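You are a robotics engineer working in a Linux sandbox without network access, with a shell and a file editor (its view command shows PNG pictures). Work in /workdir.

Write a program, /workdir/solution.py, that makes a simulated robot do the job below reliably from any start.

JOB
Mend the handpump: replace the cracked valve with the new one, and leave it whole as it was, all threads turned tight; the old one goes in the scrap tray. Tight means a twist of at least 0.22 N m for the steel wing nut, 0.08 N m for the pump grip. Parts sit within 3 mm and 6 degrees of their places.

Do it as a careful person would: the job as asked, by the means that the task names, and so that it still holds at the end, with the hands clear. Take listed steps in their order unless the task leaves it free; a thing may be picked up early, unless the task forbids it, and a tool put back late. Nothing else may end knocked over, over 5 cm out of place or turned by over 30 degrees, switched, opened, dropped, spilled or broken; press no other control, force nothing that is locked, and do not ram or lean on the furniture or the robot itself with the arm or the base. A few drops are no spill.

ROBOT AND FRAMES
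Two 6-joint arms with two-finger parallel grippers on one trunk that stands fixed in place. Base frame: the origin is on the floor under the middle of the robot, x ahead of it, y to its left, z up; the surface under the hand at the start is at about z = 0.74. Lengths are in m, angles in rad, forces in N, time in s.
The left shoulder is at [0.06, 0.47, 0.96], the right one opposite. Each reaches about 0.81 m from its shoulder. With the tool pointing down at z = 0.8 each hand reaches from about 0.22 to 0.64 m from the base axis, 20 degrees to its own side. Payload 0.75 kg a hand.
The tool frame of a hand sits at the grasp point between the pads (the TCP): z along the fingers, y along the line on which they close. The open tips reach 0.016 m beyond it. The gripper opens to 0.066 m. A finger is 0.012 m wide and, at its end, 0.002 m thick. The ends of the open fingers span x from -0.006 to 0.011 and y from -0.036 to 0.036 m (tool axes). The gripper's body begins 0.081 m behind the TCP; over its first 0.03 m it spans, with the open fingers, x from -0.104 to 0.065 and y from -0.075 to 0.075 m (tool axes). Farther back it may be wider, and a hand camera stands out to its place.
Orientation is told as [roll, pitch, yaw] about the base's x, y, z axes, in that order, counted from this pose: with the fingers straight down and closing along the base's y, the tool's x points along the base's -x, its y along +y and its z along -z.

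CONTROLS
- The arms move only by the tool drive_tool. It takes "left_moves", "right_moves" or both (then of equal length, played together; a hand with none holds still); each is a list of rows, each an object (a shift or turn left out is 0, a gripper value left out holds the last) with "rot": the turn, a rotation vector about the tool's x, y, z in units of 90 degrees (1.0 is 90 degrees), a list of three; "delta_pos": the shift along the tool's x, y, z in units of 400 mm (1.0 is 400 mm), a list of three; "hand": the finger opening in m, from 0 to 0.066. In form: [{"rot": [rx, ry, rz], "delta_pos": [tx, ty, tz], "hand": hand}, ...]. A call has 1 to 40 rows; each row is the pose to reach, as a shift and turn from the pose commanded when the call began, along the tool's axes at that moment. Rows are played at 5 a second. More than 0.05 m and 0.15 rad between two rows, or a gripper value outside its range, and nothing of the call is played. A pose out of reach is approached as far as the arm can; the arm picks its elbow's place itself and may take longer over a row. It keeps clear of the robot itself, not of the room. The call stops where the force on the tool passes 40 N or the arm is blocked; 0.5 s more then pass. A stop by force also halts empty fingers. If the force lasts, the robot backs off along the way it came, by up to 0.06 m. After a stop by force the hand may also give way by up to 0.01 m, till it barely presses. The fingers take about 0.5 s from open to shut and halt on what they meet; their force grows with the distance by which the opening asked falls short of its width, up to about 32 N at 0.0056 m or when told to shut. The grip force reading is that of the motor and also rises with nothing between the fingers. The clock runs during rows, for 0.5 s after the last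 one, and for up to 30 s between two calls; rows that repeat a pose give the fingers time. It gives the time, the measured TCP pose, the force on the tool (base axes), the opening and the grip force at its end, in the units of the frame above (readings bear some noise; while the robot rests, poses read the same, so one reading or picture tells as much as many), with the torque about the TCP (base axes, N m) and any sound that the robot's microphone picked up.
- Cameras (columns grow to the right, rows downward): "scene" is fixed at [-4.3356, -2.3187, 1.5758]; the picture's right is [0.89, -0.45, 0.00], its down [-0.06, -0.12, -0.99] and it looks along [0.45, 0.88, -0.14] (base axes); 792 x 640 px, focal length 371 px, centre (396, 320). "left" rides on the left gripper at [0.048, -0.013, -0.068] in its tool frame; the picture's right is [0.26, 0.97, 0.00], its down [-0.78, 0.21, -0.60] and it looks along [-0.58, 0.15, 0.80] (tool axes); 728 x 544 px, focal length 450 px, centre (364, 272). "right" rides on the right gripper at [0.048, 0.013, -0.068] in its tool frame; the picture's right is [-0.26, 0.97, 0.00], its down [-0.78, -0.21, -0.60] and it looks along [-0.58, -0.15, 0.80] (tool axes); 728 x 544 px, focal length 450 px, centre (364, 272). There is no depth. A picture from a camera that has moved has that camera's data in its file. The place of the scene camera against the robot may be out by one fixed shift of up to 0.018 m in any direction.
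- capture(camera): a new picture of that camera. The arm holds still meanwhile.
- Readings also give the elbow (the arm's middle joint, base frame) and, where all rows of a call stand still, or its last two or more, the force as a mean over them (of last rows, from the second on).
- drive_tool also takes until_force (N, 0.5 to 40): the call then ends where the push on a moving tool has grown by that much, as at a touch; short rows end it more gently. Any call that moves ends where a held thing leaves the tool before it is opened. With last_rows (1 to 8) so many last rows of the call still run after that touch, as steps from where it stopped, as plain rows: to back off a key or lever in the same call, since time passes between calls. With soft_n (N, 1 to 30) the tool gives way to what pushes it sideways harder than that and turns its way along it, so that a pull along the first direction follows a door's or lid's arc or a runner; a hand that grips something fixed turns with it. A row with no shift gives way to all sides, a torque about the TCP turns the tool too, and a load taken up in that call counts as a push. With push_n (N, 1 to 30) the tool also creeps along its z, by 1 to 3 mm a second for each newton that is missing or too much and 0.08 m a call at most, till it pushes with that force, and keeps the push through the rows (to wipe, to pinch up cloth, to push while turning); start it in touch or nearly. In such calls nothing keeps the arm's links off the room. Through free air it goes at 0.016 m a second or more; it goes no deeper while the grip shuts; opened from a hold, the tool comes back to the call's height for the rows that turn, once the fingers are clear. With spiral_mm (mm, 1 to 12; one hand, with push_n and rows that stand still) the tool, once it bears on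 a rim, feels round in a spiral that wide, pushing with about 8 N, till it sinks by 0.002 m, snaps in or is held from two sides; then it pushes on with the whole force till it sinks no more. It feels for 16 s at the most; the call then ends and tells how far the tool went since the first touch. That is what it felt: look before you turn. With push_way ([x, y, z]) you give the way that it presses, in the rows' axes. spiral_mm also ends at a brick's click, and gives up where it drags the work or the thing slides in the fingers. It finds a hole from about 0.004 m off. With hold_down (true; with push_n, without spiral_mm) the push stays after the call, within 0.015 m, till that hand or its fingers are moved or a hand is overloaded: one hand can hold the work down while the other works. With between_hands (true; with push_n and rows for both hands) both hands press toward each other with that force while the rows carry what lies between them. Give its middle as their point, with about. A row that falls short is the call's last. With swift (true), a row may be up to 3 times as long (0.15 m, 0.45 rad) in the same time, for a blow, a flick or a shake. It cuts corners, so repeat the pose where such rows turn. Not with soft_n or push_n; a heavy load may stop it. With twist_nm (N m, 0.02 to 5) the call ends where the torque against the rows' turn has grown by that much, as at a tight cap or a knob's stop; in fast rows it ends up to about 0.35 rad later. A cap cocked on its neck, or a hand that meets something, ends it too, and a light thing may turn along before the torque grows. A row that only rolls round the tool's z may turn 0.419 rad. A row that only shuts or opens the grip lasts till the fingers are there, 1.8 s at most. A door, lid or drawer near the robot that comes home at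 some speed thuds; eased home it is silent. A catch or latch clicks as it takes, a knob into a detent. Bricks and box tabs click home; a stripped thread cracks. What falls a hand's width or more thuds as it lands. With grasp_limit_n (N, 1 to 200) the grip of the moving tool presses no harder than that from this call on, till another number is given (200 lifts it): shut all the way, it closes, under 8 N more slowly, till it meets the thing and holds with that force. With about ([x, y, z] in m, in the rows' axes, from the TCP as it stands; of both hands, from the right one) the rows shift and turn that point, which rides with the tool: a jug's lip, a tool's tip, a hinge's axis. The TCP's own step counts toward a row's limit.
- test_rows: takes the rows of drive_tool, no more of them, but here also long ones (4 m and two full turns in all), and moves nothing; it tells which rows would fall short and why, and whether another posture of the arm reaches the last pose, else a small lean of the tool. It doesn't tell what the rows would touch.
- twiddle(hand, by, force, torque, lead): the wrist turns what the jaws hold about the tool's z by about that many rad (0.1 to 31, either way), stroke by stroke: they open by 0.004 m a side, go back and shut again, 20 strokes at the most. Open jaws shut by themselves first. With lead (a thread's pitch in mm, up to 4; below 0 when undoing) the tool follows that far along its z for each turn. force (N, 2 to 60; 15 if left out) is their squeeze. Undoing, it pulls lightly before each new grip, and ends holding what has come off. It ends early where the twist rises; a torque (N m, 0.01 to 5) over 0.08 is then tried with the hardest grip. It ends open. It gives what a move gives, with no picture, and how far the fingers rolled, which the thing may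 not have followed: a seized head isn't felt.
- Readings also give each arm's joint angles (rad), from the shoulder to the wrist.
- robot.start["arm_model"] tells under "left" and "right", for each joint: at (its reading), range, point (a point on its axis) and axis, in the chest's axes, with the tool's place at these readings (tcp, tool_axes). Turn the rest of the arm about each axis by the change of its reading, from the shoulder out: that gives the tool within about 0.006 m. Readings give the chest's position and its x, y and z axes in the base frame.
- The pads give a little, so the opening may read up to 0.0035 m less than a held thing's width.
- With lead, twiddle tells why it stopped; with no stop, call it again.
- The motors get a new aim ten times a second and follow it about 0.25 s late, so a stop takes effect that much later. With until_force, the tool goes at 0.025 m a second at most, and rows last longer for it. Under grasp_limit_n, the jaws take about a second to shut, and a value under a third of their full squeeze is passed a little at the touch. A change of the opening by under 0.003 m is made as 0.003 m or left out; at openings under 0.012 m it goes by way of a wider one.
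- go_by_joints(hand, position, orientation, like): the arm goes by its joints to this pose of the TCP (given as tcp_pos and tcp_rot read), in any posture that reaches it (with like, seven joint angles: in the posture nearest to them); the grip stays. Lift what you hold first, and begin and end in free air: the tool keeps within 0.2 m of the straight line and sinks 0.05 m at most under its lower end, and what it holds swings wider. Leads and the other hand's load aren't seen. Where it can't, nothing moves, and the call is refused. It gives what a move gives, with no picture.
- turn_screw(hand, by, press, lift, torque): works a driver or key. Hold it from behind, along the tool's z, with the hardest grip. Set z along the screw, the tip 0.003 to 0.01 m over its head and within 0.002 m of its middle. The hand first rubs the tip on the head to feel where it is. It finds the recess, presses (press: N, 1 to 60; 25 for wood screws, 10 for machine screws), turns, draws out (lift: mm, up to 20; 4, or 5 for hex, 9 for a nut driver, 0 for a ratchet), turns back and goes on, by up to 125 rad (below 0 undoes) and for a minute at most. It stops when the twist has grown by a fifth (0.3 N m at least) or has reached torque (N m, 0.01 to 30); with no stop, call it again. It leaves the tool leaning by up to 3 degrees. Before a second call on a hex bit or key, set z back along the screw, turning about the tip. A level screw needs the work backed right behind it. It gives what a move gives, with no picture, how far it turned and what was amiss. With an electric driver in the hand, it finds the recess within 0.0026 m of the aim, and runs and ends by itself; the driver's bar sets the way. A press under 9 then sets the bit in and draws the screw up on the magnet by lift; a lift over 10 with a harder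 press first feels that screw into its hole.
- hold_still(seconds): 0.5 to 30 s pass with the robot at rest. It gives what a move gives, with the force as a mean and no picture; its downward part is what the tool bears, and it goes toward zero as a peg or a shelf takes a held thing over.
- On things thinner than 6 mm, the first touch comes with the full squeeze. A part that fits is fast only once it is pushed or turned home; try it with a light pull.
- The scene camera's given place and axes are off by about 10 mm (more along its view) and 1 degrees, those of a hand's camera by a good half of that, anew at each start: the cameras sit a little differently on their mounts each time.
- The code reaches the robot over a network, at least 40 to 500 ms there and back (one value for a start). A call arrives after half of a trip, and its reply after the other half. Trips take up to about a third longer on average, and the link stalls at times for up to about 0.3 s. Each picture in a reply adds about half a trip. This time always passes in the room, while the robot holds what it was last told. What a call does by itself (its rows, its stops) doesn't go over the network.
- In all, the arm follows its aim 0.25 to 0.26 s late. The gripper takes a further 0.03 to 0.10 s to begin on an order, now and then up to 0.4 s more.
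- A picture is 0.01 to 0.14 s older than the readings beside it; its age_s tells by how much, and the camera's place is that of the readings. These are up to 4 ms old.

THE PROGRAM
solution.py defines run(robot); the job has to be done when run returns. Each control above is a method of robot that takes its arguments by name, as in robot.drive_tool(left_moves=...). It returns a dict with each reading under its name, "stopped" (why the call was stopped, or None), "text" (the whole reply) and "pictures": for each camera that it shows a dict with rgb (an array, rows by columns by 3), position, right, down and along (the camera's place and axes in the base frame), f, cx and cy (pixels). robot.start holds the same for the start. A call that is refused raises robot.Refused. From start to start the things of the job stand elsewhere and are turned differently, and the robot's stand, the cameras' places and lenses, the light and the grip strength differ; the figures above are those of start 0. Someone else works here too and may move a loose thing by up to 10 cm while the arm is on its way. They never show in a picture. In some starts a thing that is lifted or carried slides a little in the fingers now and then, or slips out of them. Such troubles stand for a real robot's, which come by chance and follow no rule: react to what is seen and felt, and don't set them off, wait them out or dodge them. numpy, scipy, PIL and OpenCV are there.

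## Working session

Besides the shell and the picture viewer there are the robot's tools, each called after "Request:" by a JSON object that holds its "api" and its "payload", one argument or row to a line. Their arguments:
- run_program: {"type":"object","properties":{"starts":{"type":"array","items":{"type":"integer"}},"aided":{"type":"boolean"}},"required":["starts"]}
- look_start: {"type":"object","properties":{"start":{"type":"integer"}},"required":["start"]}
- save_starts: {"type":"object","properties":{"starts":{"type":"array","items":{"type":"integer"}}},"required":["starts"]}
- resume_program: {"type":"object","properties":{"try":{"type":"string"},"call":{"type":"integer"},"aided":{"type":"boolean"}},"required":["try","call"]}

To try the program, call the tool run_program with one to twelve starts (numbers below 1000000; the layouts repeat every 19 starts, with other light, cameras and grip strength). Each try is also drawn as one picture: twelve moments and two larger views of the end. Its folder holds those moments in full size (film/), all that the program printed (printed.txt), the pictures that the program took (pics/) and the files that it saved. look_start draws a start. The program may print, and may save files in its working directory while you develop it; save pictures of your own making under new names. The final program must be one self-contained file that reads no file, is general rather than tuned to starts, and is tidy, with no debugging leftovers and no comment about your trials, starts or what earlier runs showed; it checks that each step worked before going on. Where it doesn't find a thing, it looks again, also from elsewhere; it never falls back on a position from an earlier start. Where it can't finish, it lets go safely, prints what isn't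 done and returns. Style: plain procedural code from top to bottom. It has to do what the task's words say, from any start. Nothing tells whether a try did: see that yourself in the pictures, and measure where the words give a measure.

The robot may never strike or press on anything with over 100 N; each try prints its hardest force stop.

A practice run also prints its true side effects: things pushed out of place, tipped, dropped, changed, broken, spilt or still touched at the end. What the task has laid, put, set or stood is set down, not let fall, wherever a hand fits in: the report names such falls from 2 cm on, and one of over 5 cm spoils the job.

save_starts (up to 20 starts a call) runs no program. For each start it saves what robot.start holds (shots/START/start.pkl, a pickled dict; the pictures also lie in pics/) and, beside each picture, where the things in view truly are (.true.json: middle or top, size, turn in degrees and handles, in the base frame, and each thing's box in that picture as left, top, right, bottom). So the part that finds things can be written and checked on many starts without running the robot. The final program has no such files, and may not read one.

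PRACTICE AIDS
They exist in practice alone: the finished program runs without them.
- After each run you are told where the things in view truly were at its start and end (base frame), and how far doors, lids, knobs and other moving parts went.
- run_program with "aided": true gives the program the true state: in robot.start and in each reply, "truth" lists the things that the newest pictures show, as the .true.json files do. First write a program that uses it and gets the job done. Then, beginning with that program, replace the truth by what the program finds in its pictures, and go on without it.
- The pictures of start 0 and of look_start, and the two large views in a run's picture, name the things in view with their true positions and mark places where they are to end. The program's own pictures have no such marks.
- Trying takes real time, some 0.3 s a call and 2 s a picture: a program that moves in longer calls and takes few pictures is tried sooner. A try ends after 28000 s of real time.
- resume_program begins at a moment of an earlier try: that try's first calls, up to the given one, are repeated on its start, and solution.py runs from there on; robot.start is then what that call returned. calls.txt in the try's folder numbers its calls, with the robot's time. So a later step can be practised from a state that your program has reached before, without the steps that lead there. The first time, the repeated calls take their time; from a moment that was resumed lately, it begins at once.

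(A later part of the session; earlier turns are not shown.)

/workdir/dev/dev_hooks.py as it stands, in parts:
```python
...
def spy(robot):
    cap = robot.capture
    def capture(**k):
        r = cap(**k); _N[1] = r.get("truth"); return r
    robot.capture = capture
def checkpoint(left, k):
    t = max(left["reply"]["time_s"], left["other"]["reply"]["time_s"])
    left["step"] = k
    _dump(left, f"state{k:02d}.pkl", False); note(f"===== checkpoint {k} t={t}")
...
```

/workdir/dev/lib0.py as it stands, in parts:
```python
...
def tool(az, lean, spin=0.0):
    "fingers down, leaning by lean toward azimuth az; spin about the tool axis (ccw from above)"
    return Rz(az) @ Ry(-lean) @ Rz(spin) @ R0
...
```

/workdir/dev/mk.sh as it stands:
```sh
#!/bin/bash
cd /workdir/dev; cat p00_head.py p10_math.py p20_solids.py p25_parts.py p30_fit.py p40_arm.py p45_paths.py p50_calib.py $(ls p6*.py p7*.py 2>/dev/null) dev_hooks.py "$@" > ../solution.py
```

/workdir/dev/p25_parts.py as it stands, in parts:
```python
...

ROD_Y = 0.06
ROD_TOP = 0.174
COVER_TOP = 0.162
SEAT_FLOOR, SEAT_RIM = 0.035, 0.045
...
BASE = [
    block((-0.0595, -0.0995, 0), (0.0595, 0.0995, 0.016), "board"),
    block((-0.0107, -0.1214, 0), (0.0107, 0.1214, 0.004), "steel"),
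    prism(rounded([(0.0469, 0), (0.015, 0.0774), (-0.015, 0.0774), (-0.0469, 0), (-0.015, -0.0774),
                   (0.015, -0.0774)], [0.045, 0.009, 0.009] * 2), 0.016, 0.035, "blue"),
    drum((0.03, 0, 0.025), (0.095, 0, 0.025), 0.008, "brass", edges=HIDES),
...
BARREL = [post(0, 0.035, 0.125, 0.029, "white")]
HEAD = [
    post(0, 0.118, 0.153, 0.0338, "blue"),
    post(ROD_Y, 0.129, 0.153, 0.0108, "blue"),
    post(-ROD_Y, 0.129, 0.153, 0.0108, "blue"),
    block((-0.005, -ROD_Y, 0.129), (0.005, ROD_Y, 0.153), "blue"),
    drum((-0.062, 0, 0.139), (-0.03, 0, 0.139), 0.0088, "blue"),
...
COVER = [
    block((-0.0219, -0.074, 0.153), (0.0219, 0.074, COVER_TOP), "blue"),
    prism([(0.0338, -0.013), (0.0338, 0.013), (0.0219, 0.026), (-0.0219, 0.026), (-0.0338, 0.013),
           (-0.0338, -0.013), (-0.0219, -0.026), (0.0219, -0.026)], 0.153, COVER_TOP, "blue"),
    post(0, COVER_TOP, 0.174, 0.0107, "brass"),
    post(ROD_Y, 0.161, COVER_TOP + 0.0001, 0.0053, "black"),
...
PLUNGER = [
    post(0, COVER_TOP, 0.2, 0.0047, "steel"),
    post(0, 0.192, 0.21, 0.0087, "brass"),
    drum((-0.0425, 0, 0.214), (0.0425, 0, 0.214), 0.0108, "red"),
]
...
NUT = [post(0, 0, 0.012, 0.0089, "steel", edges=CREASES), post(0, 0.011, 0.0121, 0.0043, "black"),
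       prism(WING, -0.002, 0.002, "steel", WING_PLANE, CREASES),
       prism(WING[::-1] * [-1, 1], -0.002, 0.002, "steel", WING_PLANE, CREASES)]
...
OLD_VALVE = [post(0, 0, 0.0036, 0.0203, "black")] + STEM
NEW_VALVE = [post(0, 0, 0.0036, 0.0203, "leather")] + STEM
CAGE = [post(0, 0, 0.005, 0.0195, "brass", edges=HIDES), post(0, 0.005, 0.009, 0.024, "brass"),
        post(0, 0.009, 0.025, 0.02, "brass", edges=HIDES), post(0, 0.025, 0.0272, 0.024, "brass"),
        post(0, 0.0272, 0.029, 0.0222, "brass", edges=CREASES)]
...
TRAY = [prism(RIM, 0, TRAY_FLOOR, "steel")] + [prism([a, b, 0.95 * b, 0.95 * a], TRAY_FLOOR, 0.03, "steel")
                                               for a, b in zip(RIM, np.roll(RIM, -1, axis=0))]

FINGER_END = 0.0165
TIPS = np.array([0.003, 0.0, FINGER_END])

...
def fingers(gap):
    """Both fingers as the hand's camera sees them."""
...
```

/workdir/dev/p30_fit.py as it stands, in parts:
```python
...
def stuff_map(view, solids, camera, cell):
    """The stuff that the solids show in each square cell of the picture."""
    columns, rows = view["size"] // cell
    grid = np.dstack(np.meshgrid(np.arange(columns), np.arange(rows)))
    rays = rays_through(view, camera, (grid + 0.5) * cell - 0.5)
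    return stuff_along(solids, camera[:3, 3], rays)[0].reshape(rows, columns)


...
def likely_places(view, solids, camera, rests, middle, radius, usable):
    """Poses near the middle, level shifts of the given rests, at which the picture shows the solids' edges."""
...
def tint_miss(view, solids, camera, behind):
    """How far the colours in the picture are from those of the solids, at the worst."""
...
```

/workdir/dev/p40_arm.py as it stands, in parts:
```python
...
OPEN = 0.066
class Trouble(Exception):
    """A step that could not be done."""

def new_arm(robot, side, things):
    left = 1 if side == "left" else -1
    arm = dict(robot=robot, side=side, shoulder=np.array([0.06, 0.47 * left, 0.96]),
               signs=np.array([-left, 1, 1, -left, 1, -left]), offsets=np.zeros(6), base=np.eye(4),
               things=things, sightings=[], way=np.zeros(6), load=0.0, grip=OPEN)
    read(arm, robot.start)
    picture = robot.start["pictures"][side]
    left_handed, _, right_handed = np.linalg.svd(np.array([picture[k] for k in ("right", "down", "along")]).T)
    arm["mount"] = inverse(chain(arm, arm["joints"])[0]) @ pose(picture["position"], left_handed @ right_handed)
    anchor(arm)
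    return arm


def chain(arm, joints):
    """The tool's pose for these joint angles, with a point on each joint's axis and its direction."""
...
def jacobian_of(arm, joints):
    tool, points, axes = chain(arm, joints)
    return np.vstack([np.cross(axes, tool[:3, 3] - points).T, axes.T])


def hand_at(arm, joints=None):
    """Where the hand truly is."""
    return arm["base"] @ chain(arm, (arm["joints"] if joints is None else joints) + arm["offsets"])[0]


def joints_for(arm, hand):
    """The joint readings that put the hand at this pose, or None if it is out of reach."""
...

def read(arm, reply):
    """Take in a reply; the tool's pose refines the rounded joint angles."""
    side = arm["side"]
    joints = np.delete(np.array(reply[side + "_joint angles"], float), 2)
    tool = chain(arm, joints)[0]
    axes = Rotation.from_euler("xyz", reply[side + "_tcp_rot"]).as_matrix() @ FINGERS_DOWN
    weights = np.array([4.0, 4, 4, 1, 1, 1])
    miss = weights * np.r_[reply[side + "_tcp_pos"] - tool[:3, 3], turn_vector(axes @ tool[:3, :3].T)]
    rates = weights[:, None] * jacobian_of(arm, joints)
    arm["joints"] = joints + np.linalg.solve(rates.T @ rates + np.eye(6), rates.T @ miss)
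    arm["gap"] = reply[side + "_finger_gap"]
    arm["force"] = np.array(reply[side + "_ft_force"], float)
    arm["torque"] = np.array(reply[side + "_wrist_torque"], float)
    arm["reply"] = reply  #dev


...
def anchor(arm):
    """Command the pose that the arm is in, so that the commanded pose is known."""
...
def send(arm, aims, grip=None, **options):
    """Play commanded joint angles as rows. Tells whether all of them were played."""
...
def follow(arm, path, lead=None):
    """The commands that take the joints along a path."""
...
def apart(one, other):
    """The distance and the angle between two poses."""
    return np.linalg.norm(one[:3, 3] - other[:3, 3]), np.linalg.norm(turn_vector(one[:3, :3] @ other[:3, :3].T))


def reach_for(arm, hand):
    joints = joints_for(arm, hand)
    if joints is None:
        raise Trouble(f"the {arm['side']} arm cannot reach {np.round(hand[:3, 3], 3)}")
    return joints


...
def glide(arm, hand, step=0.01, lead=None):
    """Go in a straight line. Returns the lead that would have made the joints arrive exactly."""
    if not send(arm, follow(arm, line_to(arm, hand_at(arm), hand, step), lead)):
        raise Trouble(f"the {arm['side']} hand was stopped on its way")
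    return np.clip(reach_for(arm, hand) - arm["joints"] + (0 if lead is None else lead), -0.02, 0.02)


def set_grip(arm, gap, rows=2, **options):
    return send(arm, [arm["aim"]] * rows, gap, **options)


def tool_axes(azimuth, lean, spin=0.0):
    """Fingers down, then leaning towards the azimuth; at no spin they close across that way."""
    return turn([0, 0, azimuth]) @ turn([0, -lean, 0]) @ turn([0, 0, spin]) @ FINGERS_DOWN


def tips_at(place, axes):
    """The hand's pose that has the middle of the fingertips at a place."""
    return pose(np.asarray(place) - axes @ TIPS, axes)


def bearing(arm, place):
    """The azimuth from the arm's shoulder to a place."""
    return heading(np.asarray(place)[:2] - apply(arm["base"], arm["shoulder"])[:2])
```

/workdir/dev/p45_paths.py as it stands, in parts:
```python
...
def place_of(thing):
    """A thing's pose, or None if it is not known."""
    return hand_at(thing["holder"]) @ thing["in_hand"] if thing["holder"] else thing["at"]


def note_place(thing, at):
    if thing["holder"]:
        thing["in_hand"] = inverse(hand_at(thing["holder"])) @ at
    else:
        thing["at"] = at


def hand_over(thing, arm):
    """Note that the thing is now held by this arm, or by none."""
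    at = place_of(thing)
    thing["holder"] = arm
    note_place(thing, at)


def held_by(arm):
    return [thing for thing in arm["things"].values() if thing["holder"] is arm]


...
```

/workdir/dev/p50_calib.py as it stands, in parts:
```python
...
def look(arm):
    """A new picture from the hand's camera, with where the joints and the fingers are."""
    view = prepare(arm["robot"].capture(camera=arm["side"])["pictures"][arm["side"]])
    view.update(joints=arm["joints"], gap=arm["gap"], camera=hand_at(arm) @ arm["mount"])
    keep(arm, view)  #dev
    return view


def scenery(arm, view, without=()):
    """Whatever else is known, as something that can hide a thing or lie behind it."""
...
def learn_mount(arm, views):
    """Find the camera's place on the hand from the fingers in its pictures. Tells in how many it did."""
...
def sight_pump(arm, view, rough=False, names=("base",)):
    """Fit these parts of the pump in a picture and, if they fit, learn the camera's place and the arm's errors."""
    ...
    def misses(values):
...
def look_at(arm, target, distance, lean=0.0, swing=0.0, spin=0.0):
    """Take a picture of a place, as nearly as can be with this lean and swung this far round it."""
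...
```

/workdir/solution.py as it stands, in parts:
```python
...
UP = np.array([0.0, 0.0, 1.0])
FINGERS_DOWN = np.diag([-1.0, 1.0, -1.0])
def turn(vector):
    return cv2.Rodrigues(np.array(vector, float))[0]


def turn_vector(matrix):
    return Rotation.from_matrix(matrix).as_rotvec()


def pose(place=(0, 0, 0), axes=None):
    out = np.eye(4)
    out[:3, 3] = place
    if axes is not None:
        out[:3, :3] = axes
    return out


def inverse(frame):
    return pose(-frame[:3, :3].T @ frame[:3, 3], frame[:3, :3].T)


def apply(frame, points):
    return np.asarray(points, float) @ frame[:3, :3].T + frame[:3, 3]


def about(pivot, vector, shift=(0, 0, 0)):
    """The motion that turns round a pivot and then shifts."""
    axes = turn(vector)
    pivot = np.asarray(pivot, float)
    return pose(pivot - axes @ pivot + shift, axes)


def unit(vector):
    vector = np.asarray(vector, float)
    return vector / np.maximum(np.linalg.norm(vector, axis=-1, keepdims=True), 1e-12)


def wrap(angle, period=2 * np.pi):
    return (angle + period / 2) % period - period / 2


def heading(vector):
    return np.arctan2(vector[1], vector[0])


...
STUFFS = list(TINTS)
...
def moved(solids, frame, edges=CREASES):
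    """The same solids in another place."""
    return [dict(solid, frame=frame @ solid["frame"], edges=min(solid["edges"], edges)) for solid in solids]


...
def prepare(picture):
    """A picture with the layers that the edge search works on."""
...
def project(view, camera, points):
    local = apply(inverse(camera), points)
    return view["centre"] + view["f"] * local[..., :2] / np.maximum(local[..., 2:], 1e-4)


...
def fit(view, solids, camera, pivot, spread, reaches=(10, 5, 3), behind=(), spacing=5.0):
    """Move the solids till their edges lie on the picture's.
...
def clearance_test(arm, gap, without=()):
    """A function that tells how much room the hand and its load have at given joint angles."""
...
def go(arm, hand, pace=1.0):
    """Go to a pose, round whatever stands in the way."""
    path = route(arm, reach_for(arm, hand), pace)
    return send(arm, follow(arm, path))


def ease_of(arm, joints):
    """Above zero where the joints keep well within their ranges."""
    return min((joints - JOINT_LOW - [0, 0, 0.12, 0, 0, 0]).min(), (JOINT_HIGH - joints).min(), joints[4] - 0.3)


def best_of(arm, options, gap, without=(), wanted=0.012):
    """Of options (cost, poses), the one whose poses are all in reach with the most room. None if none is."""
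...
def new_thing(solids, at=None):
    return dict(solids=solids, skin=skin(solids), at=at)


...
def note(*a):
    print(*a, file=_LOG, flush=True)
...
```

```bash
cd /workdir/dev; python - <<'E'
s=open('p40_arm.py').read()
i=s.index('    picture = robot.start["pictures"][side]'); j=s.index('    anchor(arm)\n    return arm')
s=s[:i]+'''    arm["mount"] = arm["given_mount"] = inverse(chain(arm, arm["joints"])[0]) @ given_camera(robot.start["pictures"][side])
'''+s[j:]
s=s.replace('''def new_arm(''','''def given_camera(picture):
    before, _, after = np.linalg.svd(np.array([picture[key] for key in ("right", "down", "along")]).T)
    return pose(picture["position"], before @ after)


def new_arm(''')
i=s.index('def read('); j=s.index('    arm["gap"] = reply')
s=s[:i]+'''def refined(arm, joints, tool, stiffness):
    """Joint angles near these that agree better with a reading of the tool's pose."""
    now = chain(arm, joints)[0]
    weights = np.array([4.0, 4, 4, 1, 1, 1])
    miss = weights * np.r_[(tool - now)[:3, 3], turn_vector(tool[:3, :3] @ now[:3, :3].T)]
    rates = weights[:, None] * jacobian_of(arm, joints)
    return joints + np.linalg.solve(rates.T @ rates + stiffness * np.eye(6), rates.T @ miss)


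def read(arm, reply):
    """Take in a reply."""
    side = arm["side"]
    axes = Rotation.from_euler("xyz", reply[side + "_tcp_rot"]).as_matrix() @ FINGERS_DOWN
    joints = np.delete(np.array(reply[side + "_joint angles"], float), 2)
    arm["joints"] = refined(arm, joints, pose(reply[side + "_tcp_pos"], axes), 1.0)
'''+s[j:]
open('p40_arm.py','w').write(s)
s=open('p50_calib.py').read()
s=s.replace('''    view = prepare(arm["robot"].capture(camera=arm["side"])["pictures"][arm["side"]])
''','''    picture = arm["robot"].capture(camera=arm["side"])["pictures"][arm["side"]]
    arm["joints"] = refined(arm, arm["joints"], given_camera(picture) @ inverse(arm["given_mount"]), 0.02)
    view = prepare(picture)
''')
open('p50_calib.py','w').write(s)
E
cat > p60_things.py <<'E'
# ---------------------------------------------------------------- finding things

STANDING = [0.004, 0.004, 0.1, 0.004, 0.004, 0.0005]  # how far a fit may turn and shift a thing that stands level
IN_FINGERS = [0.08, 0.08, 0.05, 0.003, 0.003, 0.002]
ANY_WAY = [0.1, 0.1, 0.1, 0.005, 0.005, 0.005]


def spun(angle, place=(0, 0, 0)):
    return pose(place, turn([0, 0, angle]))


def yaw_of(frame):
    return heading(frame[:3, 0])


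def refit(arm, view, name, at, spread, reaches=(10, 5, 3), without=()):
    """Fit a thing that is about at this pose. Returns its pose and the share of its edges that match."""
    solids, behind = arm["things"][name]["solids"], scenery(arm, view, [name, *without])
    pivot = apply(at, arm["things"][name]["skin"].mean(0))
    motion, share, count, _ = fit(view, moved(solids, at), view["camera"], pivot, spread, reaches, behind, 3.0)
    miss = tint_miss(view, moved(solids, motion @ at), view["camera"], behind)
    note("refit", name, round(share, 2), count, round(float(miss), 2), (motion @ at)[:3, 3] * 1000, "yaw", np.degrees(yaw_of(motion @ at)).round(1), "moved", (motion @ at - at)[:3, 3] * 1000, np.degrees(turn_vector(motion[:3, :3])))  #dev
    return motion @ at, share * (count > 45 and miss < 0.25)


def best_fit(arm, view, name, guesses, spread, reaches=(10, 5, 3), least=0.6, without=()):
    """Note where a thing is, if it fits the picture from one of the guesses. Tells whether it does."""
    at, share = None, 0.0
    for guess in guesses:
        if share < 0.75:
            at, share = max((at, share), refit(arm, view, name, guess, spread, reaches, without), key=lambda r: r[1])
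    if share >= least:
        note_place(arm["things"][name], at)
    return share >= least


def open_bench(arm, view, without):
    """The pixels that no known thing takes up."""
    cells = stuff_map(view, scenery(arm, view, without), view["camera"], 8) == STUFFS.index("wood")
    cells = cv2.erode(cells.astype(np.uint8), np.ones((2, 2), np.uint8))
    return cv2.resize(cells, tuple(int(n) for n in view["size"]), interpolation=cv2.INTER_NEAREST)


def tray_guesses(arm, view):
    """Poses of grey patches on the bench that have the size of the tray."""
    usable = open_bench(arm, view, ["tray"])
    tint = view["tint"][..., 0]
    grey = (tint > np.percentile(tint[usable > 0], 30) + 0.11) & (usable > 0)
    cell, corner = 0.002, view["camera"][:3, 3] * [1, 1, 0] + [-0.6, -0.6, 0.02]
    grid = corner + cell * np.dstack(np.meshgrid(np.arange(600), np.arange(600)) + (np.zeros((600, 600)),))
    plan = cv2.remap(grey.astype(np.uint8), project(view, view["camera"], grid).clip(-9, 9999).astype(np.float32), None,
                     cv2.INTER_NEAREST)
    plan = cv2.morphologyEx(cv2.morphologyEx(plan, cv2.MORPH_OPEN, np.ones((3, 3))), cv2.MORPH_CLOSE, np.ones((7, 7)))
    guesses = []
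    for outline in cv2.findContours(plan, cv2.RETR_EXTERNAL, cv2.CHAIN_APPROX_SIMPLE)[0]:
        middle, sides, angle = cv2.minAreaRect(outline)
        if 0.085 < cell * min(sides) < 0.15 and 0.11 < cell * max(sides) < 0.18:
            guesses += [spun(np.radians(angle + more), [*(corner[:2] + cell * np.array(middle)), 0]) for more in (0, 90)]
    return guesses


def spot(arm, view, name, middle, radius):
    """Look for a thing that stands on the bench within this far of a place. Tells whether it is found."""
    thing = arm["things"][name]
    known = [] if thing["at"] is None else [spun(yaw_of(thing["at"]), thing["at"][:3, 3] * [1, 1, 0])]
    spread = STANDING[:5] + [arm["height_doubt"]]
    if best_fit(arm, view, name, known, spread, least=0.68):
        return True
    if name == "tray":
        return best_fit(arm, view, name, tray_guesses(arm, view), spread, (20, 10, 5, 3))
    yaws = np.radians(np.arange(0, 180, 12)) if name in NUTS else [yaw_of(known[0]) if known else 0.0]
    guesses = likely_places(view, thing["solids"], view["camera"], [spun(yaw) for yaw in yaws], np.asarray(middle), radius,
                            open_bench(arm, view, [name]))
    return best_fit(arm, view, name, guesses, spread, (6, 4, 3), least=0.62)


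def bench_places(arm):
    """Places from which to search the part of the bench that the two arms can reach, the nearest first."""
    places = [apply(arm["base"], [x, y, BENCH_HEIGHT]) * [1, 1, 0] for x in (0.35, 0.56) for y in (-0.2, 0.0, 0.2, 0.4)]
    shoulder = apply(arm["base"], arm["shoulder"])
    return [place for place in places if np.linalg.norm((place - shoulder)[:2]) < 0.68]


def find(arm, name, near=None):
    """Find a thing on the bench: round about where it should be, then with both arms all over the bench."""
    thing = arm["things"][name]
    near = thing["at"][:3, 3] if near is None and thing["at"] is not None else near
    plan = [] if near is None else [(arm, near * [1, 1, 0], swing) for swing in (0.0, 0.9, -0.9)]
    for swing in (0.0, 0.8):
        plan += [(one, place, swing) for one in (arm, arm["other"]) for place in bench_places(one) if not held_by(one)]
    for looker, place, swing in plan:
        make_way(looker["other"])
        view = look_at(looker, place, 0.28, -0.15, swing)
        if view and spot(looker, view, name, place, 0.2):
            make_way(arm["other"])
            return
        thing["at"] = None
    raise Trouble(f"the {name} is not to be found")


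def make_way(arm):
    """Draw the arm back to its own side."""
    left = np.sign(arm["shoulder"][1])
    rest = arm["base"] @ pose([0.3, 0.47 * left, 1.1], tool_axes(0, 0))
    if apart(hand_at(arm), rest)[0] > 0.03:
        go(arm, rest)


E
cat > p65_carry.py <<'E'
# ---------------------------------------------------------------- carrying the small parts

LEANS = np.radians([0, 7, 14, 21, 28, 35, 42])
HOVER = 0.045


class Slipped(Trouble):
    """A thing is not in the fingers, or not as it should be."""


def grasps_of(name, lean):
    """The hand's poses, in a part's own frame, from which it can be taken with this lean."""
    azimuths = [90, -90] if name in NUTS else np.arange(-180, 180, 10)
    height = GRIPS[name]["height"] + 0.004 * np.sin(lean)
    return [tips_at(height * UP, tool_axes(np.radians(azimuth), lean)) for azimuth in azimuths]


def awkwardness(arm, hand):
    """A cost for leaning the hand and for turning it away from the arm's own direction."""
    return np.arccos(np.clip(-hand[2, 2], -1, 1)) + 0.1 * abs(wrap(heading(-hand[:3, 0]) - bearing(arm, hand[:3, 3])))


def above(frame, height):
    return pose(height * UP) @ frame


def ways_to_take(arm, name, at, leans, without=()):
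    """The best way to take a part at a pose: (cost, [hand, hand above it]), or None. Leans come with their costs."""
    last = arm["things"][name].get("grasp")
    options = [(cost + awkwardness(arm, at @ grasp) + (0 if last is None else 0.3 * (apart(grasp, last)[1] > 0.1)),
                [at @ grasp, above(at @ grasp, HOVER)]) for lean, cost in leans.items() for grasp in grasps_of(name, lean)]
    return best_of(arm, options, GRIPS[name]["opening"], [name, *without])


def leans_for(arm, name, place, without=()):
    """The leans with which a part can be set down at a place, with their costs."""
    leans = {}
    for lean in LEANS:
        turns = np.radians(np.arange(0, 180, 15)) if name in NUTS else [0.0]
        ways = [ways_to_take(arm, name, spun(yaw, place), {lean: 0.0}, without) for yaw in turns]
        if any(ways):
            leans[lean] = min(way[0] for way in ways if way) - lean
    return leans


def holds(arm, name):
    return abs(arm["gap"] - GRIPS[name]["width"]) < 0.004


def check_hold(arm, name):
    if not holds(arm, name):
        hand_over(arm["things"][name], None)
        raise Slipped(f"the {name} slipped out of the fingers")


def take(arm, name, leans, see, without=()):
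    """Pick a part up. `see(view)` notes where it is in a picture, and tells whether it could."""
    thing = arm["things"][name]
    for _ in range(3):
        way = ways_to_take(arm, name, thing["at"], leans, without)
        if way is None:
            raise Trouble(f"the {arm['side']} hand cannot get at the {name}")
        grasp, before = inverse(thing["at"]) @ way[1][0], thing["at"]
        arm["grip"] = GRIPS[name]["opening"]
        go(arm, way[1][1])
        if not see(look(arm)):
            raise Slipped(f"the {name} is not where it was")
        if apart(before, thing["at"])[0] < 0.008 and (name not in NUTS or apart(before, thing["at"])[1] < 0.2):
            break
    hand = (thing["at"] if name in NUTS else pose(thing["at"][:3, 3], before[:3, :3])) @ grasp
    glide(arm, hand, 0.003, glide(arm, above(hand, 0.008), 0.01))
    set_grip(arm, 0.0)
    thing["grasp"] = grasp
    hand_over(thing, arm)
    thing["in_hand"][1, 3] = inverse(grasp)[1, 3]
    if holds(arm, name):
        glide(arm, above(hand, 0.03), 0.008)
    if not holds(arm, name):
        set_grip(arm, GRIPS[name]["opening"], 1)
        glide(arm, above(hand, HOVER), 0.015)
    check_hold(arm, name)


def see_in_hand(arm, name, view):
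    """Measure how a part sits in the fingers."""
    check_hold(arm, name)
    at = place_of(arm["things"][name])
    guesses = [at] + [about(hand_at(arm)[:3, 3], way * 0.25 * hand_at(arm)[:3, 1]) @ at for way in (-1, 1)]
    return best_fit(arm, view, name, guesses, IN_FINGERS, (16, 8, 4, 3), least=0.5)


def bring_over(arm, name, place, height, without=(), yaws=None):
    """Carry a held part, upright, to a height above a place. Returns the pose that it is to have there."""
    thing = arm["things"][name]
    yaws = yaws or {yaw: 0.0 for yaw in np.radians(np.arange(-180, 180, 10))}
    hands = {yaw: spun(yaw, place) @ inverse(thing["in_hand"]) for yaw in yaws}
    way = best_of(arm, [(yaws[yaw] + awkwardness(arm, hand), [above(hand, max(height, 0.014)), above(hand, HOVER)], yaw)
                        for yaw, hand in hands.items()], arm["gap"] + 0.012, without)
    if way is None:
        raise Slipped(f"the {name} cannot be put there as it is held")
    go(arm, above(hands[way[2]], height), without)
    check_hold(arm, name)
    return spun(way[2], place)


def let_go(arm, name):
    set_grip(arm, GRIPS[name]["opening"])
    hand_over(arm["things"][name], None)
    glide(arm, above(hand_at(arm), HOVER), 0.012)


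def set_down(arm, name, place, without=()):
    """Stand a held part on the bench, or on the tray's floor."""
    thing = arm["things"][name]
    at = bring_over(arm, name, place, HOVER, without)
    see_in_hand(arm, name, look(arm))
    hand = at @ inverse(thing["in_hand"])
    glide(arm, above(hand, -0.001), 0.003, glide(arm, above(hand, 0.008), 0.01))
    let_go(arm, name)
    thing["at"] = spun(yaw_of(thing["at"]), [*thing["at"][:2, 3], place[2]])


def fit_in(arm, name, place, rim, seen, without=(), yaws=None):
    """Lower a held part into a narrow place. It sits `rim` higher if it misses. `seen` are the pump's parts in view."""
    thing = arm["things"][name]
    at = bring_over(arm, name, place, rim + 0.012, without, yaws)
    for aside in [(0, 0), (0, 0), (1, 0), (-1, 0), (0, 1), (0, -1), (1.5, 1.5), (-1.5, -1.5), (1.5, -1.5), (-1.5, 1.5)]:
        view = look(arm)
        sight_pump(arm, view, names=seen)
        see_in_hand(arm, name, view)
        hand = pose([aside[0] / 1000, aside[1] / 1000, 0]) @ at @ inverse(thing["in_hand"])
        lead = glide(arm, above(hand, rim + 0.006), 0.003)
        for height in (0.003, 0.001):
            lead = glide(arm, above(hand, rim + height), 0.002, lead)
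        glide(arm, above(hand, rim - 0.005), 0.002, lead)
        note("in", name, place_of(thing)[:3, 3] * 1000)  #dev
        if place_of(thing)[2, 3] < place[2] + rim - 0.002:
            glide(arm, above(hand, -0.0005), 0.003, lead)
            let_go(arm, name)
            thing["at"] = at
            return
        glide(arm, above(hand, rim + 0.012), 0.005)
    raise Trouble(f"the {name} does not go into its place")


def free_place(arms, name, wanted):
    """The place on the bench nearest to the wanted one that is clear of all things and in easy reach of the arms."""
    arm = arms[0]
    cloud = np.vstack([apply(place_of(thing), thing["skin"])[::5, :2] for other, thing in arm["things"].items()
                       if other != name and place_of(thing) is not None])
    steps = np.arange(-0.2, 0.201, 0.01)
    for shift in sorted(np.dstack(np.meshgrid(steps, steps)).reshape(-1, 2), key=np.linalg.norm):
        place = np.array([*(wanted[:2] + shift), 0.0])
        world = apply(inverse(arm["base"]), place)
        reaches = [np.linalg.norm((world - one["shoulder"])[:2]) for one in arms]
        if (world[0] > 0.27 and 0.23 < min(reaches) and max(reaches) < 0.57 and np.linalg.norm(place) > 0.15
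                and not (place[1] > 0.09 and place[0] > -0.16) and np.linalg.norm(cloud - place[:2], axis=1).min() > 0.06):
            return place
    raise Trouble(f"there is no room on the bench for the {name}")


E
cat > p70_nuts.py <<'E'
# ---------------------------------------------------------------- the wing nuts
# The half open fingers work a nut like a fork: down on either side of its wings, round, up and back.

PITCH = 0.00125
FREE_HEIGHT = 0.007  # how far a nut has risen when its thread has run out
FORK_GAP = 0.026
FORK_PLAY = np.radians(50)  # how far the fork turns before it meets the wings
ROLL_LIMIT = 2.85


def rod_of(name):
    return np.array([0.0, NUTS[name], COVER_TOP])


def fork_at(name, axes, height):
    return pose(rod_of(name) + (0.016 + height) * UP - (FINGER_END - 0.008) * axes[:, 2], axes)


def rolled(joints, roll):
    return np.r_[joints[:5], roll]


def fork_axes(arm, name):
    """The hand's axes, as upright as reach and the pump's grip allow, for working a nut all the way round."""
    room, best = clearance_test(arm, FORK_GAP, [name, "cover", "base"]), (np.inf, None)
    for lean in np.radians(np.arange(0, 25, 2)):
        for aside in np.radians(np.arange(-90, 91, 15)) if lean else [0.0]:
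            axes = tool_axes(bearing(arm, rod_of(name)) + aside, lean)
            postures = [joints_for(arm, fork_at(name, axes, height)) for height in (0.0, 0.03)]
            if lean < best[0] and all(joints is not None and ease_of(arm, joints) > 0 for joints in postures):
                least = min(room(rolled(postures[0], roll)) for roll in np.linspace(-3, 3, 19))
                cost = lean + 40 * max(0.006 - least, 0) + max(0.15 - ease_of(arm, postures[1]), 0)
                best = min(best, (cost, axes), key=lambda option: option[0])
    note("fork", name, best[0], None if best[1] is None else (np.degrees(np.arccos(-best[1][2, 2])), np.degrees(heading(-best[1][:, 0]))))  #dev
    if best[1] is None:
        raise Trouble(f"the hand cannot get at the {name}")
    return best[1]


def see_on_rod(arm, name, view):
    """Note a nut's height and turn on its rod. Tells whether it is there."""
    thing = arm["things"][name]
    spread = [0.01, 0.01, 0.2, 0.0007, 0.0007, 0.001]
    if thing["at"] is not None and best_fit(arm, view, name, [spun(yaw_of(thing["at"]), [0, NUTS[name], thing["at"][2, 3]])], spread):
        return True
    rests = [spun(yaw, (COVER_TOP + height) * UP) for yaw in np.radians(np.arange(0, 180, 12)) for height in (0.001, 0.006)]
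    guesses = likely_places(view, thing["solids"], view["camera"], rests, rod_of(name), 0.001, 1.0)
    return best_fit(arm, view, name, guesses, spread, (6, 4, 3), least=0.5)


def risen(arm, name):
    return arm["things"][name]["at"][2, 3] - COVER_TOP


def raise_fork(arm, name, axes, roll=None):
    """Bring the fork over a nut, clear of its wings."""
    joints = reach_for(arm, fork_at(name, axes, risen(arm, name) + 0.022))
    arm["grip"] = FORK_GAP
    if apart(hand_at(arm, rolled(arm["joints"], joints[5])), hand_at(arm, joints))[0] > 0.03:
        go(arm, hand_at(arm, joints))
    else:
        send(arm, follow(arm, [rolled(joints, arm["joints"][5] - 0.12 * arm.get("pressing", 0))] * 2))
    arm["pressing"] = 0
    if roll is not None:
        send(arm, follow(arm, [rolled(joints, roll)]))


def stroke(arm, name, axes, angle, step=0.41, **options):
    """Turn a nut by half a turn at most (anticlockwise above zero). Ends pressing on it; returns how far it turned."""
    thing, way = arm["things"][name], np.sign(angle)
    low, high = (reach_for(arm, fork_at(name, axes, risen(arm, name) + more)) for more in (0.0, 0.02))
    across = low[5] + wrap(yaw_of(thing["at"]) + np.pi / 2 - yaw_of(hand_at(arm, low)), np.pi)
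    starts = [start for start in across + np.pi * np.arange(-2, 3) if abs(start) < ROLL_LIMIT]
    start = min(starts, key=lambda roll: max(way * roll + FORK_PLAY + abs(angle) - ROLL_LIMIT, 0) + 0.01 * abs(roll - arm["joints"][5]))
    end = np.clip(start + way * FORK_PLAY + angle, -ROLL_LIMIT, ROLL_LIMIT)
    now = arm["joints"][5] - 0.12 * arm.get("pressing", 0)
    back = [rolled(high, roll) for roll in np.linspace(now, start, 2 + int(abs(now - start) / 0.41))]
    touch = start + way * (FORK_PLAY - 0.2)
    path = back + [rolled(low, roll) for roll in (start, (start + touch) / 2, touch)]
    turning = [rolled(low, roll) for roll in np.linspace(touch, end, 2 + int(abs(end - touch) / step))[1:]]
    if options:
        done = send(arm, follow(arm, path)) and send(arm, follow(arm, turning), **options)
    else:
        done = send(arm, follow(arm, path + turning))
    arm["pressing"] = way
    turned = way * max(way * (arm["joints"][5] - start) - FORK_PLAY, 0)
    height = np.clip(risen(arm, name) + PITCH * turned / (2 * np.pi), 0, FREE_HEIGHT)
    thing["at"] = spun(yaw_of(thing["at"]) + turned, rod_of(name) + height * UP)
    note("stroke", name, np.degrees(turned).round(), "height", height * 1000, "twist", twist_of(arm), done)  #dev
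    return turned


def twist_of(arm):
    """The torque with which the hand turns what it presses on."""
    return abs(arm["torque"] @ chain(arm, arm["joints"])[0][:3, 2])


def check_nut(arm, name, axes):
    """Look at a nut from above the fork."""
    for swing in (None, 0.6, -0.6):
        if swing is None:
            raise_fork(arm, name, axes)
        view = look(arm) if swing is None else look_at(arm, rod_of(name), 0.18, 0.0, swing)
        if view:
            sight_pump(arm, view, names=ASSEMBLED)
            if see_on_rod(arm, name, view):
                return
    raise Slipped(f"the {name} is not on its rod")


def unscrew(arm, name):
    """Run a nut off its thread, and leave its wings so that the hand can take it."""
    axes = fork_axes(arm, name)
    check_nut(arm, name, axes)
    for _ in range(5):
        left_to_turn = 2 * np.pi * (FREE_HEIGHT - risen(arm, name)) / PITCH + np.pi
        while left_to_turn > 0.5:
            turned = stroke(arm, name, axes, np.pi, 0.2 if risen(arm, name) < 0.0004 else 0.41)
            left_to_turn -= max(turned, 0.5)
        check_nut(arm, name, axes)
        if risen(arm, name) > FREE_HEIGHT - 0.001:
            break
    leans = {lean: 0.0 for lean in LEANS}
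    at = arm["things"][name]["at"]
    ways = {more: ways_to_take(arm, name, at @ spun(more), leans, ["base", "cover"]) for more in np.radians(np.arange(0, 180, 15))}
    left_to_turn = min(ways, key=lambda more: ways[more][0] + 0.1 * (more > 0) if ways[more] else np.inf)
    for _ in range(3):
        if left_to_turn > 0.1:
            left_to_turn -= stroke(arm, name, axes, left_to_turn)
    raise_fork(arm, name, axes)


E
cat > p72_stack.py <<'E'
# ---------------------------------------------------------------- the pump's upper part
# Barrel, head, cover and plunger are lifted as one stack, by the barrel and from the side.

STACKED = ("barrel", "cover", "grip")
ASSEMBLED = ("base",) + STACKED
SIDE_GRASP = pose([0, 0, 0.095], tool_axes(np.radians(-80), np.radians(75))) @ pose([0, 0, -0.005])
BARREL_WIDTH = 0.0565
PLUNGER_DROP = 0.018  # how far the plunger sinks once it is off the cage
LIFTED = 0.152  # the barrel's foot is then above the rods
ON_BENCH = -SEAT_FLOOR


def backed(hand, distance):
    """A side grasp's pose, drawn back level."""
    return pose(-distance * unit(hand[:3, 2] * [1, 1, 0]) + 0.05 * distance * UP) @ hand


def stack_park(arm):
    """The pose on the bench at which the stack can be left."""
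    options = []
    for x in np.arange(-0.1, 0.07, 0.02):
        for y in (0.23, 0.25, 0.27):
            for yaw in np.radians([0, 10, 20, 30, 40]):
                at = spun(yaw, [x, y, ON_BENCH])
                hand = at @ SIDE_GRASP
                options.append((0.5 * yaw + abs(x) + 3 * y, [above(hand, 0.01), above(backed(hand, 0.12), 0.01),
                                                             above(hand, LIFTED - ON_BENCH)], at))
    best = best_of(arm, options, BARREL_WIDTH)
    if best is None:
        raise Trouble("there is no room on the bench for the pump's upper part")
    return best[2]


def see_stack(arm, view, spread):
    """Note how barrel, cover and grip stand. Tells whether the barrel is there."""
    things = arm["things"]
    before = place_of(things["barrel"])
    if not best_fit(arm, view, "barrel", [before], spread, (12, 6, 3), least=0.5):
        return False
    motion = place_of(things["barrel"]) @ inverse(before)
    for name in ("cover", "grip"):
        note_place(things[name], motion @ place_of(things[name]))
    for name in ("cover", "grip"):
        best_fit(arm, view, name, [place_of(things[name])], [0.01, 0.01, 0.1, 0.004, 0.004, 0.001], (14, 8, 4, 3), least=0.5)
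    return True


def cover_miss(things):
    """How far the cover's holes are from those of the head."""
    holes = [rod_of(name) for name in NUTS]
    return np.linalg.norm(apply(place_of(things["cover"]), holes) - apply(place_of(things["barrel"]), holes), axis=1).max()


def square_cover(arm):
    """Take the cover by one end and lay it true on the head."""
    things = arm["things"]
    at, goal = things["cover"]["at"], things["barrel"]["at"]
    grasps = [tips_at([0, y, 0.152], tool_axes(azimuth, lean)) for y in (-0.055, 0.055)
              for azimuth in (-np.pi / 2, np.pi / 2) for lean in LEANS]
    way = best_of(arm, [(awkwardness(arm, at @ grasp), [at @ grasp, above(at @ grasp, HOVER), goal @ grasp], grasp)
                        for grasp in grasps], 0.062, ["cover", "barrel", "base"], wanted=0.006)
    if way is None:
        raise Trouble("the hand cannot get at the cover")
    arm["grip"] = 0.062
    go(arm, way[1][1])
    glide(arm, way[1][0], 0.008)
    set_grip(arm, 0.0)
    hand = goal @ inverse(at) @ pose(at[:3, 0] * ((hand_at(arm) - way[1][0])[:3, 3] @ -at[:3, 0])) @ pose(hand_at(arm)[:3, 3], way[1][0][:3, :3])
    riding = max(apply(at, rod_of(name))[2] for name in NUTS) - apply(goal, COVER_TOP * UP)[2]
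    lead = glide(arm, above(hand, max(riding, 0.0) + 0.001), 0.002)
    lead = glide(arm, above(hand, max(riding, 0.0) + 0.0005), 0.002, lead)
    glide(arm, hand, 0.003, lead)
    set_grip(arm, 0.062)
    things["cover"]["at"] = goal
    glide(arm, above(hand, HOVER), 0.012)


def grasp_stack(arm):
    things = arm["things"]
    hand = things["barrel"]["at"] @ SIDE_GRASP
    arm["grip"] = OPEN
    go(arm, above(backed(hand, 0.12), 0.01))
    lead = glide(arm, backed(hand, 0.05), 0.012)
    glide(arm, hand, 0.005, lead)
    set_grip(arm, 0.0)
    for name in STACKED:
        hand_over(things[name], arm)
    check_stack(arm)
    arm["load"] = 1.0


def check_stack(arm):
    if abs(arm["gap"] - BARREL_WIDTH) > 0.004:
        for name in STACKED:
            hand_over(arm["things"][name], None)
        arm["load"] = 0.0
        raise Slipped("the barrel is not in the fingers")


def move_stack(arm, at, step, lead=None):
    """Take the held stack to a pose, slowly enough for the loose cover to stay put."""
    lead = glide(arm, at @ inverse(arm["things"]["barrel"]["in_hand"]), step, lead)
    check_stack(arm)
    return lead


def release_stack(arm, at):
    """Let the stack down the last bit to where it is to stand, and draw the hand back."""
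    things = arm["things"]
    lead = move_stack(arm, above(at, 0.004), 0.004)
    arm["load"] = 0.0
    hand = pose([*hand_at(arm)[:2, 3], (at @ inverse(things["barrel"]["in_hand"]))[2, 3]], hand_at(arm)[:3, :3])
    glide(arm, hand, 0.002)
    set_grip(arm, OPEN)
    for name in STACKED:
        hand_over(things[name], None)
    motion = spun(yaw_of(things["barrel"]["at"]), [*things["barrel"]["at"][:2, 3], at[2, 3]]) @ inverse(things["barrel"]["at"])
    for name in STACKED:
        things[name]["at"] = motion @ things[name]["at"]
    glide(arm, backed(hand, 0.05), 0.008)
    glide(arm, above(backed(hand, 0.12), 0.01), 0.015)


def lift_off_stack(arm):
    things = arm["things"]
    park = stack_park(arm)
    grasp_stack(arm)
    move_stack(arm, pose(0.06 * UP), 0.005)
    things["grip"]["in_hand"] = things["grip"]["in_hand"] @ pose(-PLUNGER_DROP * UP)
    move_stack(arm, pose(LIFTED * UP), 0.008)
    move_stack(arm, above(park, LIFTED - ON_BENCH), 0.005)
    move_stack(arm, above(park, 0.012), 0.01)
    release_stack(arm, park)


def check_parked_stack(arm):
    """Find the stack on the bench, and see that its cover lies true."""
    things = arm["things"]
    for swing in (0.0, 0.5, -0.5, 0.0, 0.9, -0.9):
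        view = look_at(arm, apply(things["barrel"]["at"], 0.13 * UP), 0.24, 0.1, swing)
        if view and see_stack(arm, view, STANDING):
            note("cover miss", cover_miss(things))  #dev
            if cover_miss(things) < 0.001:
                return
            square_cover(arm)


def watch_stack(arm):
    """Have the other arm's camera measure how the held stack hangs over the rods."""
    other = arm["other"]
    view = look(other)
    return (sight_pump(other, view, names=("base", "cage")) or sight_pump(other, view, True, ("base", "cage"))) and see_stack(other, view, ANY_WAY)


def put_back_stack(arm):
    things, other = arm["things"], arm["other"]
    check_parked_stack(arm)
    view = look_at(other, 0.12 * UP, 0.3, 0.45)
    sight_pump(other, view, True, ("base", "cage"))
    park = things["barrel"]["at"]
    grasp_stack(arm)
    move_stack(arm, above(park, 0.02), 0.005)
    move_stack(arm, above(park, LIFTED - ON_BENCH), 0.01)
    move_stack(arm, pose(LIFTED * UP), 0.005)
    lead = move_stack(arm, pose(0.07 * UP), 0.008)
    for height in (0.06, 0.053, 0.049):
        watch_stack(arm)
        note("stack", place_of(things["barrel"])[:3, 3] * 1000, np.degrees(turn_vector(place_of(things["barrel"])[:3, :3])), cover_miss(things))  #dev
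        lead = move_stack(arm, pose(height * UP), 0.002, lead)
    watch_stack(arm)
    note("stack", place_of(things["barrel"])[:3, 3] * 1000, np.degrees(turn_vector(place_of(things["barrel"])[:3, :3])), cover_miss(things))  #dev
    for height in (0.04, 0.028, 0.016):
        move_stack(arm, pose(height * UP), 0.002, lead)
        watch_stack(arm)
        if place_of(things["barrel"])[2, 3] > height + 0.004:
            raise Trouble("the pump's upper part does not go down the rods")
    things["grip"]["in_hand"] = things["grip"]["in_hand"] @ pose(PLUNGER_DROP * UP)
    release_stack(arm, np.eye(4))
    watch_stack(arm)


E
python - <<'E'
s=open('/workdir/dev/p25_parts.py').read()
s=s.replace("ROD_Y = 0.06\n","BENCH_HEIGHT = 0.74\nROD_Y = 0.06\n")
s=s.replace('''
FINGER_END = ''','''
NUTS = {"left nut": ROD_Y, "right nut": -ROD_Y}
NUT_GRIP = dict(height=0.0035, opening=0.03, width=0.0163)  # the fingertips' height, and the gap before and after
VALVE_GRIP = dict(height=0.01, opening=0.028, width=0.0126)
GRIPS = {"left nut": NUT_GRIP, "right nut": NUT_GRIP, "old valve": VALVE_GRIP, "new valve": VALVE_GRIP,
         "cage": dict(height=0.016, opening=0.062, width=0.047)}

FINGER_END = ''',1)
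open('/workdir/dev/p25_parts.py','w').write(s)
s=open('/workdir/dev/p40_arm.py').read()
s=s.replace("load=0.0, grip=OPEN)","load=0.0, grip=OPEN, height_doubt=0.0005 if left > 0 else 0.002)")
open('/workdir/dev/p40_arm.py','w').write(s)
E
cat > x4.py <<'E'
def setup4(robot):
    T={'base':new_thing(BASE,np.eye(4)),'cage':new_thing(CAGE,spun(np.radians(50),[-.202,.16,0])),'left nut':new_thing(NUT,pose([-.131,.099,0],turn([0,0,1.57]))),'right nut':new_thing(NUT,pose([-.12,.016,0],turn([0,0,1.2]))),
       'old valve':new_thing(OLD_VALVE,pose([-.11,-.14,0])),'new valve':new_thing(NEW_VALVE,pose([-.194,-.251,0])),'tray':new_thing(TRAY)}
    at=pose([.021,.221,-.035],turn([0,0,.37]))
    T.update(barrel=new_thing(BARREL+HEAD,at),cover=new_thing(COVER,at),grip=new_thing(PLUNGER,above(at,-.018)))
    L=pickle.load(open('/workdir/runs/019_start4/L.pkl','rb')); R=pickle.load(open('/workdir/runs/007_start4/R.pkl','rb'))
    r=robot.hold_still(seconds=.5)
    for a in (L,R):
        a.update(robot=robot,things=T,base_spread=np.array([.17,.1,.1]),height_doubt=.0005 if a is L else .002); read(a,r)
        a['given_mount']=inverse(chain(a,a['joints'])[0])@given_camera(robot.capture(camera=a['side'])['pictures'][a['side']])
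        anchor(a)
    L['other'],R['other']=R,L
    R['base']=L['base'].copy(); R['base_spread']=np.array([.03,.01,.01])
    return L,R
def run(robot):
    spy(robot)
    L,R=setup4(robot); T=L['things']
    v=[look(R)]; set_grip(R,.04); v.append(look(R)); set_grip(R,OPEN); learn_mount(R,v)
    SEAT=np.array([0,0,SEAT_FLOOR])
    take(L,'new valve',leans_for(L,'new valve',SEAT,['base']),lambda view: spot(L,view,'new valve',T['new valve']['at'][:3,3],.05))
    fit_in(L,'new valve',SEAT,.01,['base'])
    take(L,'cage',leans_for(L,'cage',SEAT+.005*UP,['new valve']),lambda view: spot(L,view,'cage',T['cage']['at'][:3,3],.05))
    fit_in(L,'cage',SEAT+.005*UP,.005,['base'],['new valve'],{y:abs(y) for y in np.radians(np.arange(-180,180,10))})
    checkpoint(L,1)
    put_back_stack(L)
    checkpoint(L,2)
E
./mk.sh x4.py; python -m pyflakes ../solution.py 2>/dev/null | head; python -c "
import ast;ast.parse(open('/workdir/solution.py').read())"
```

```text
(no output)
```

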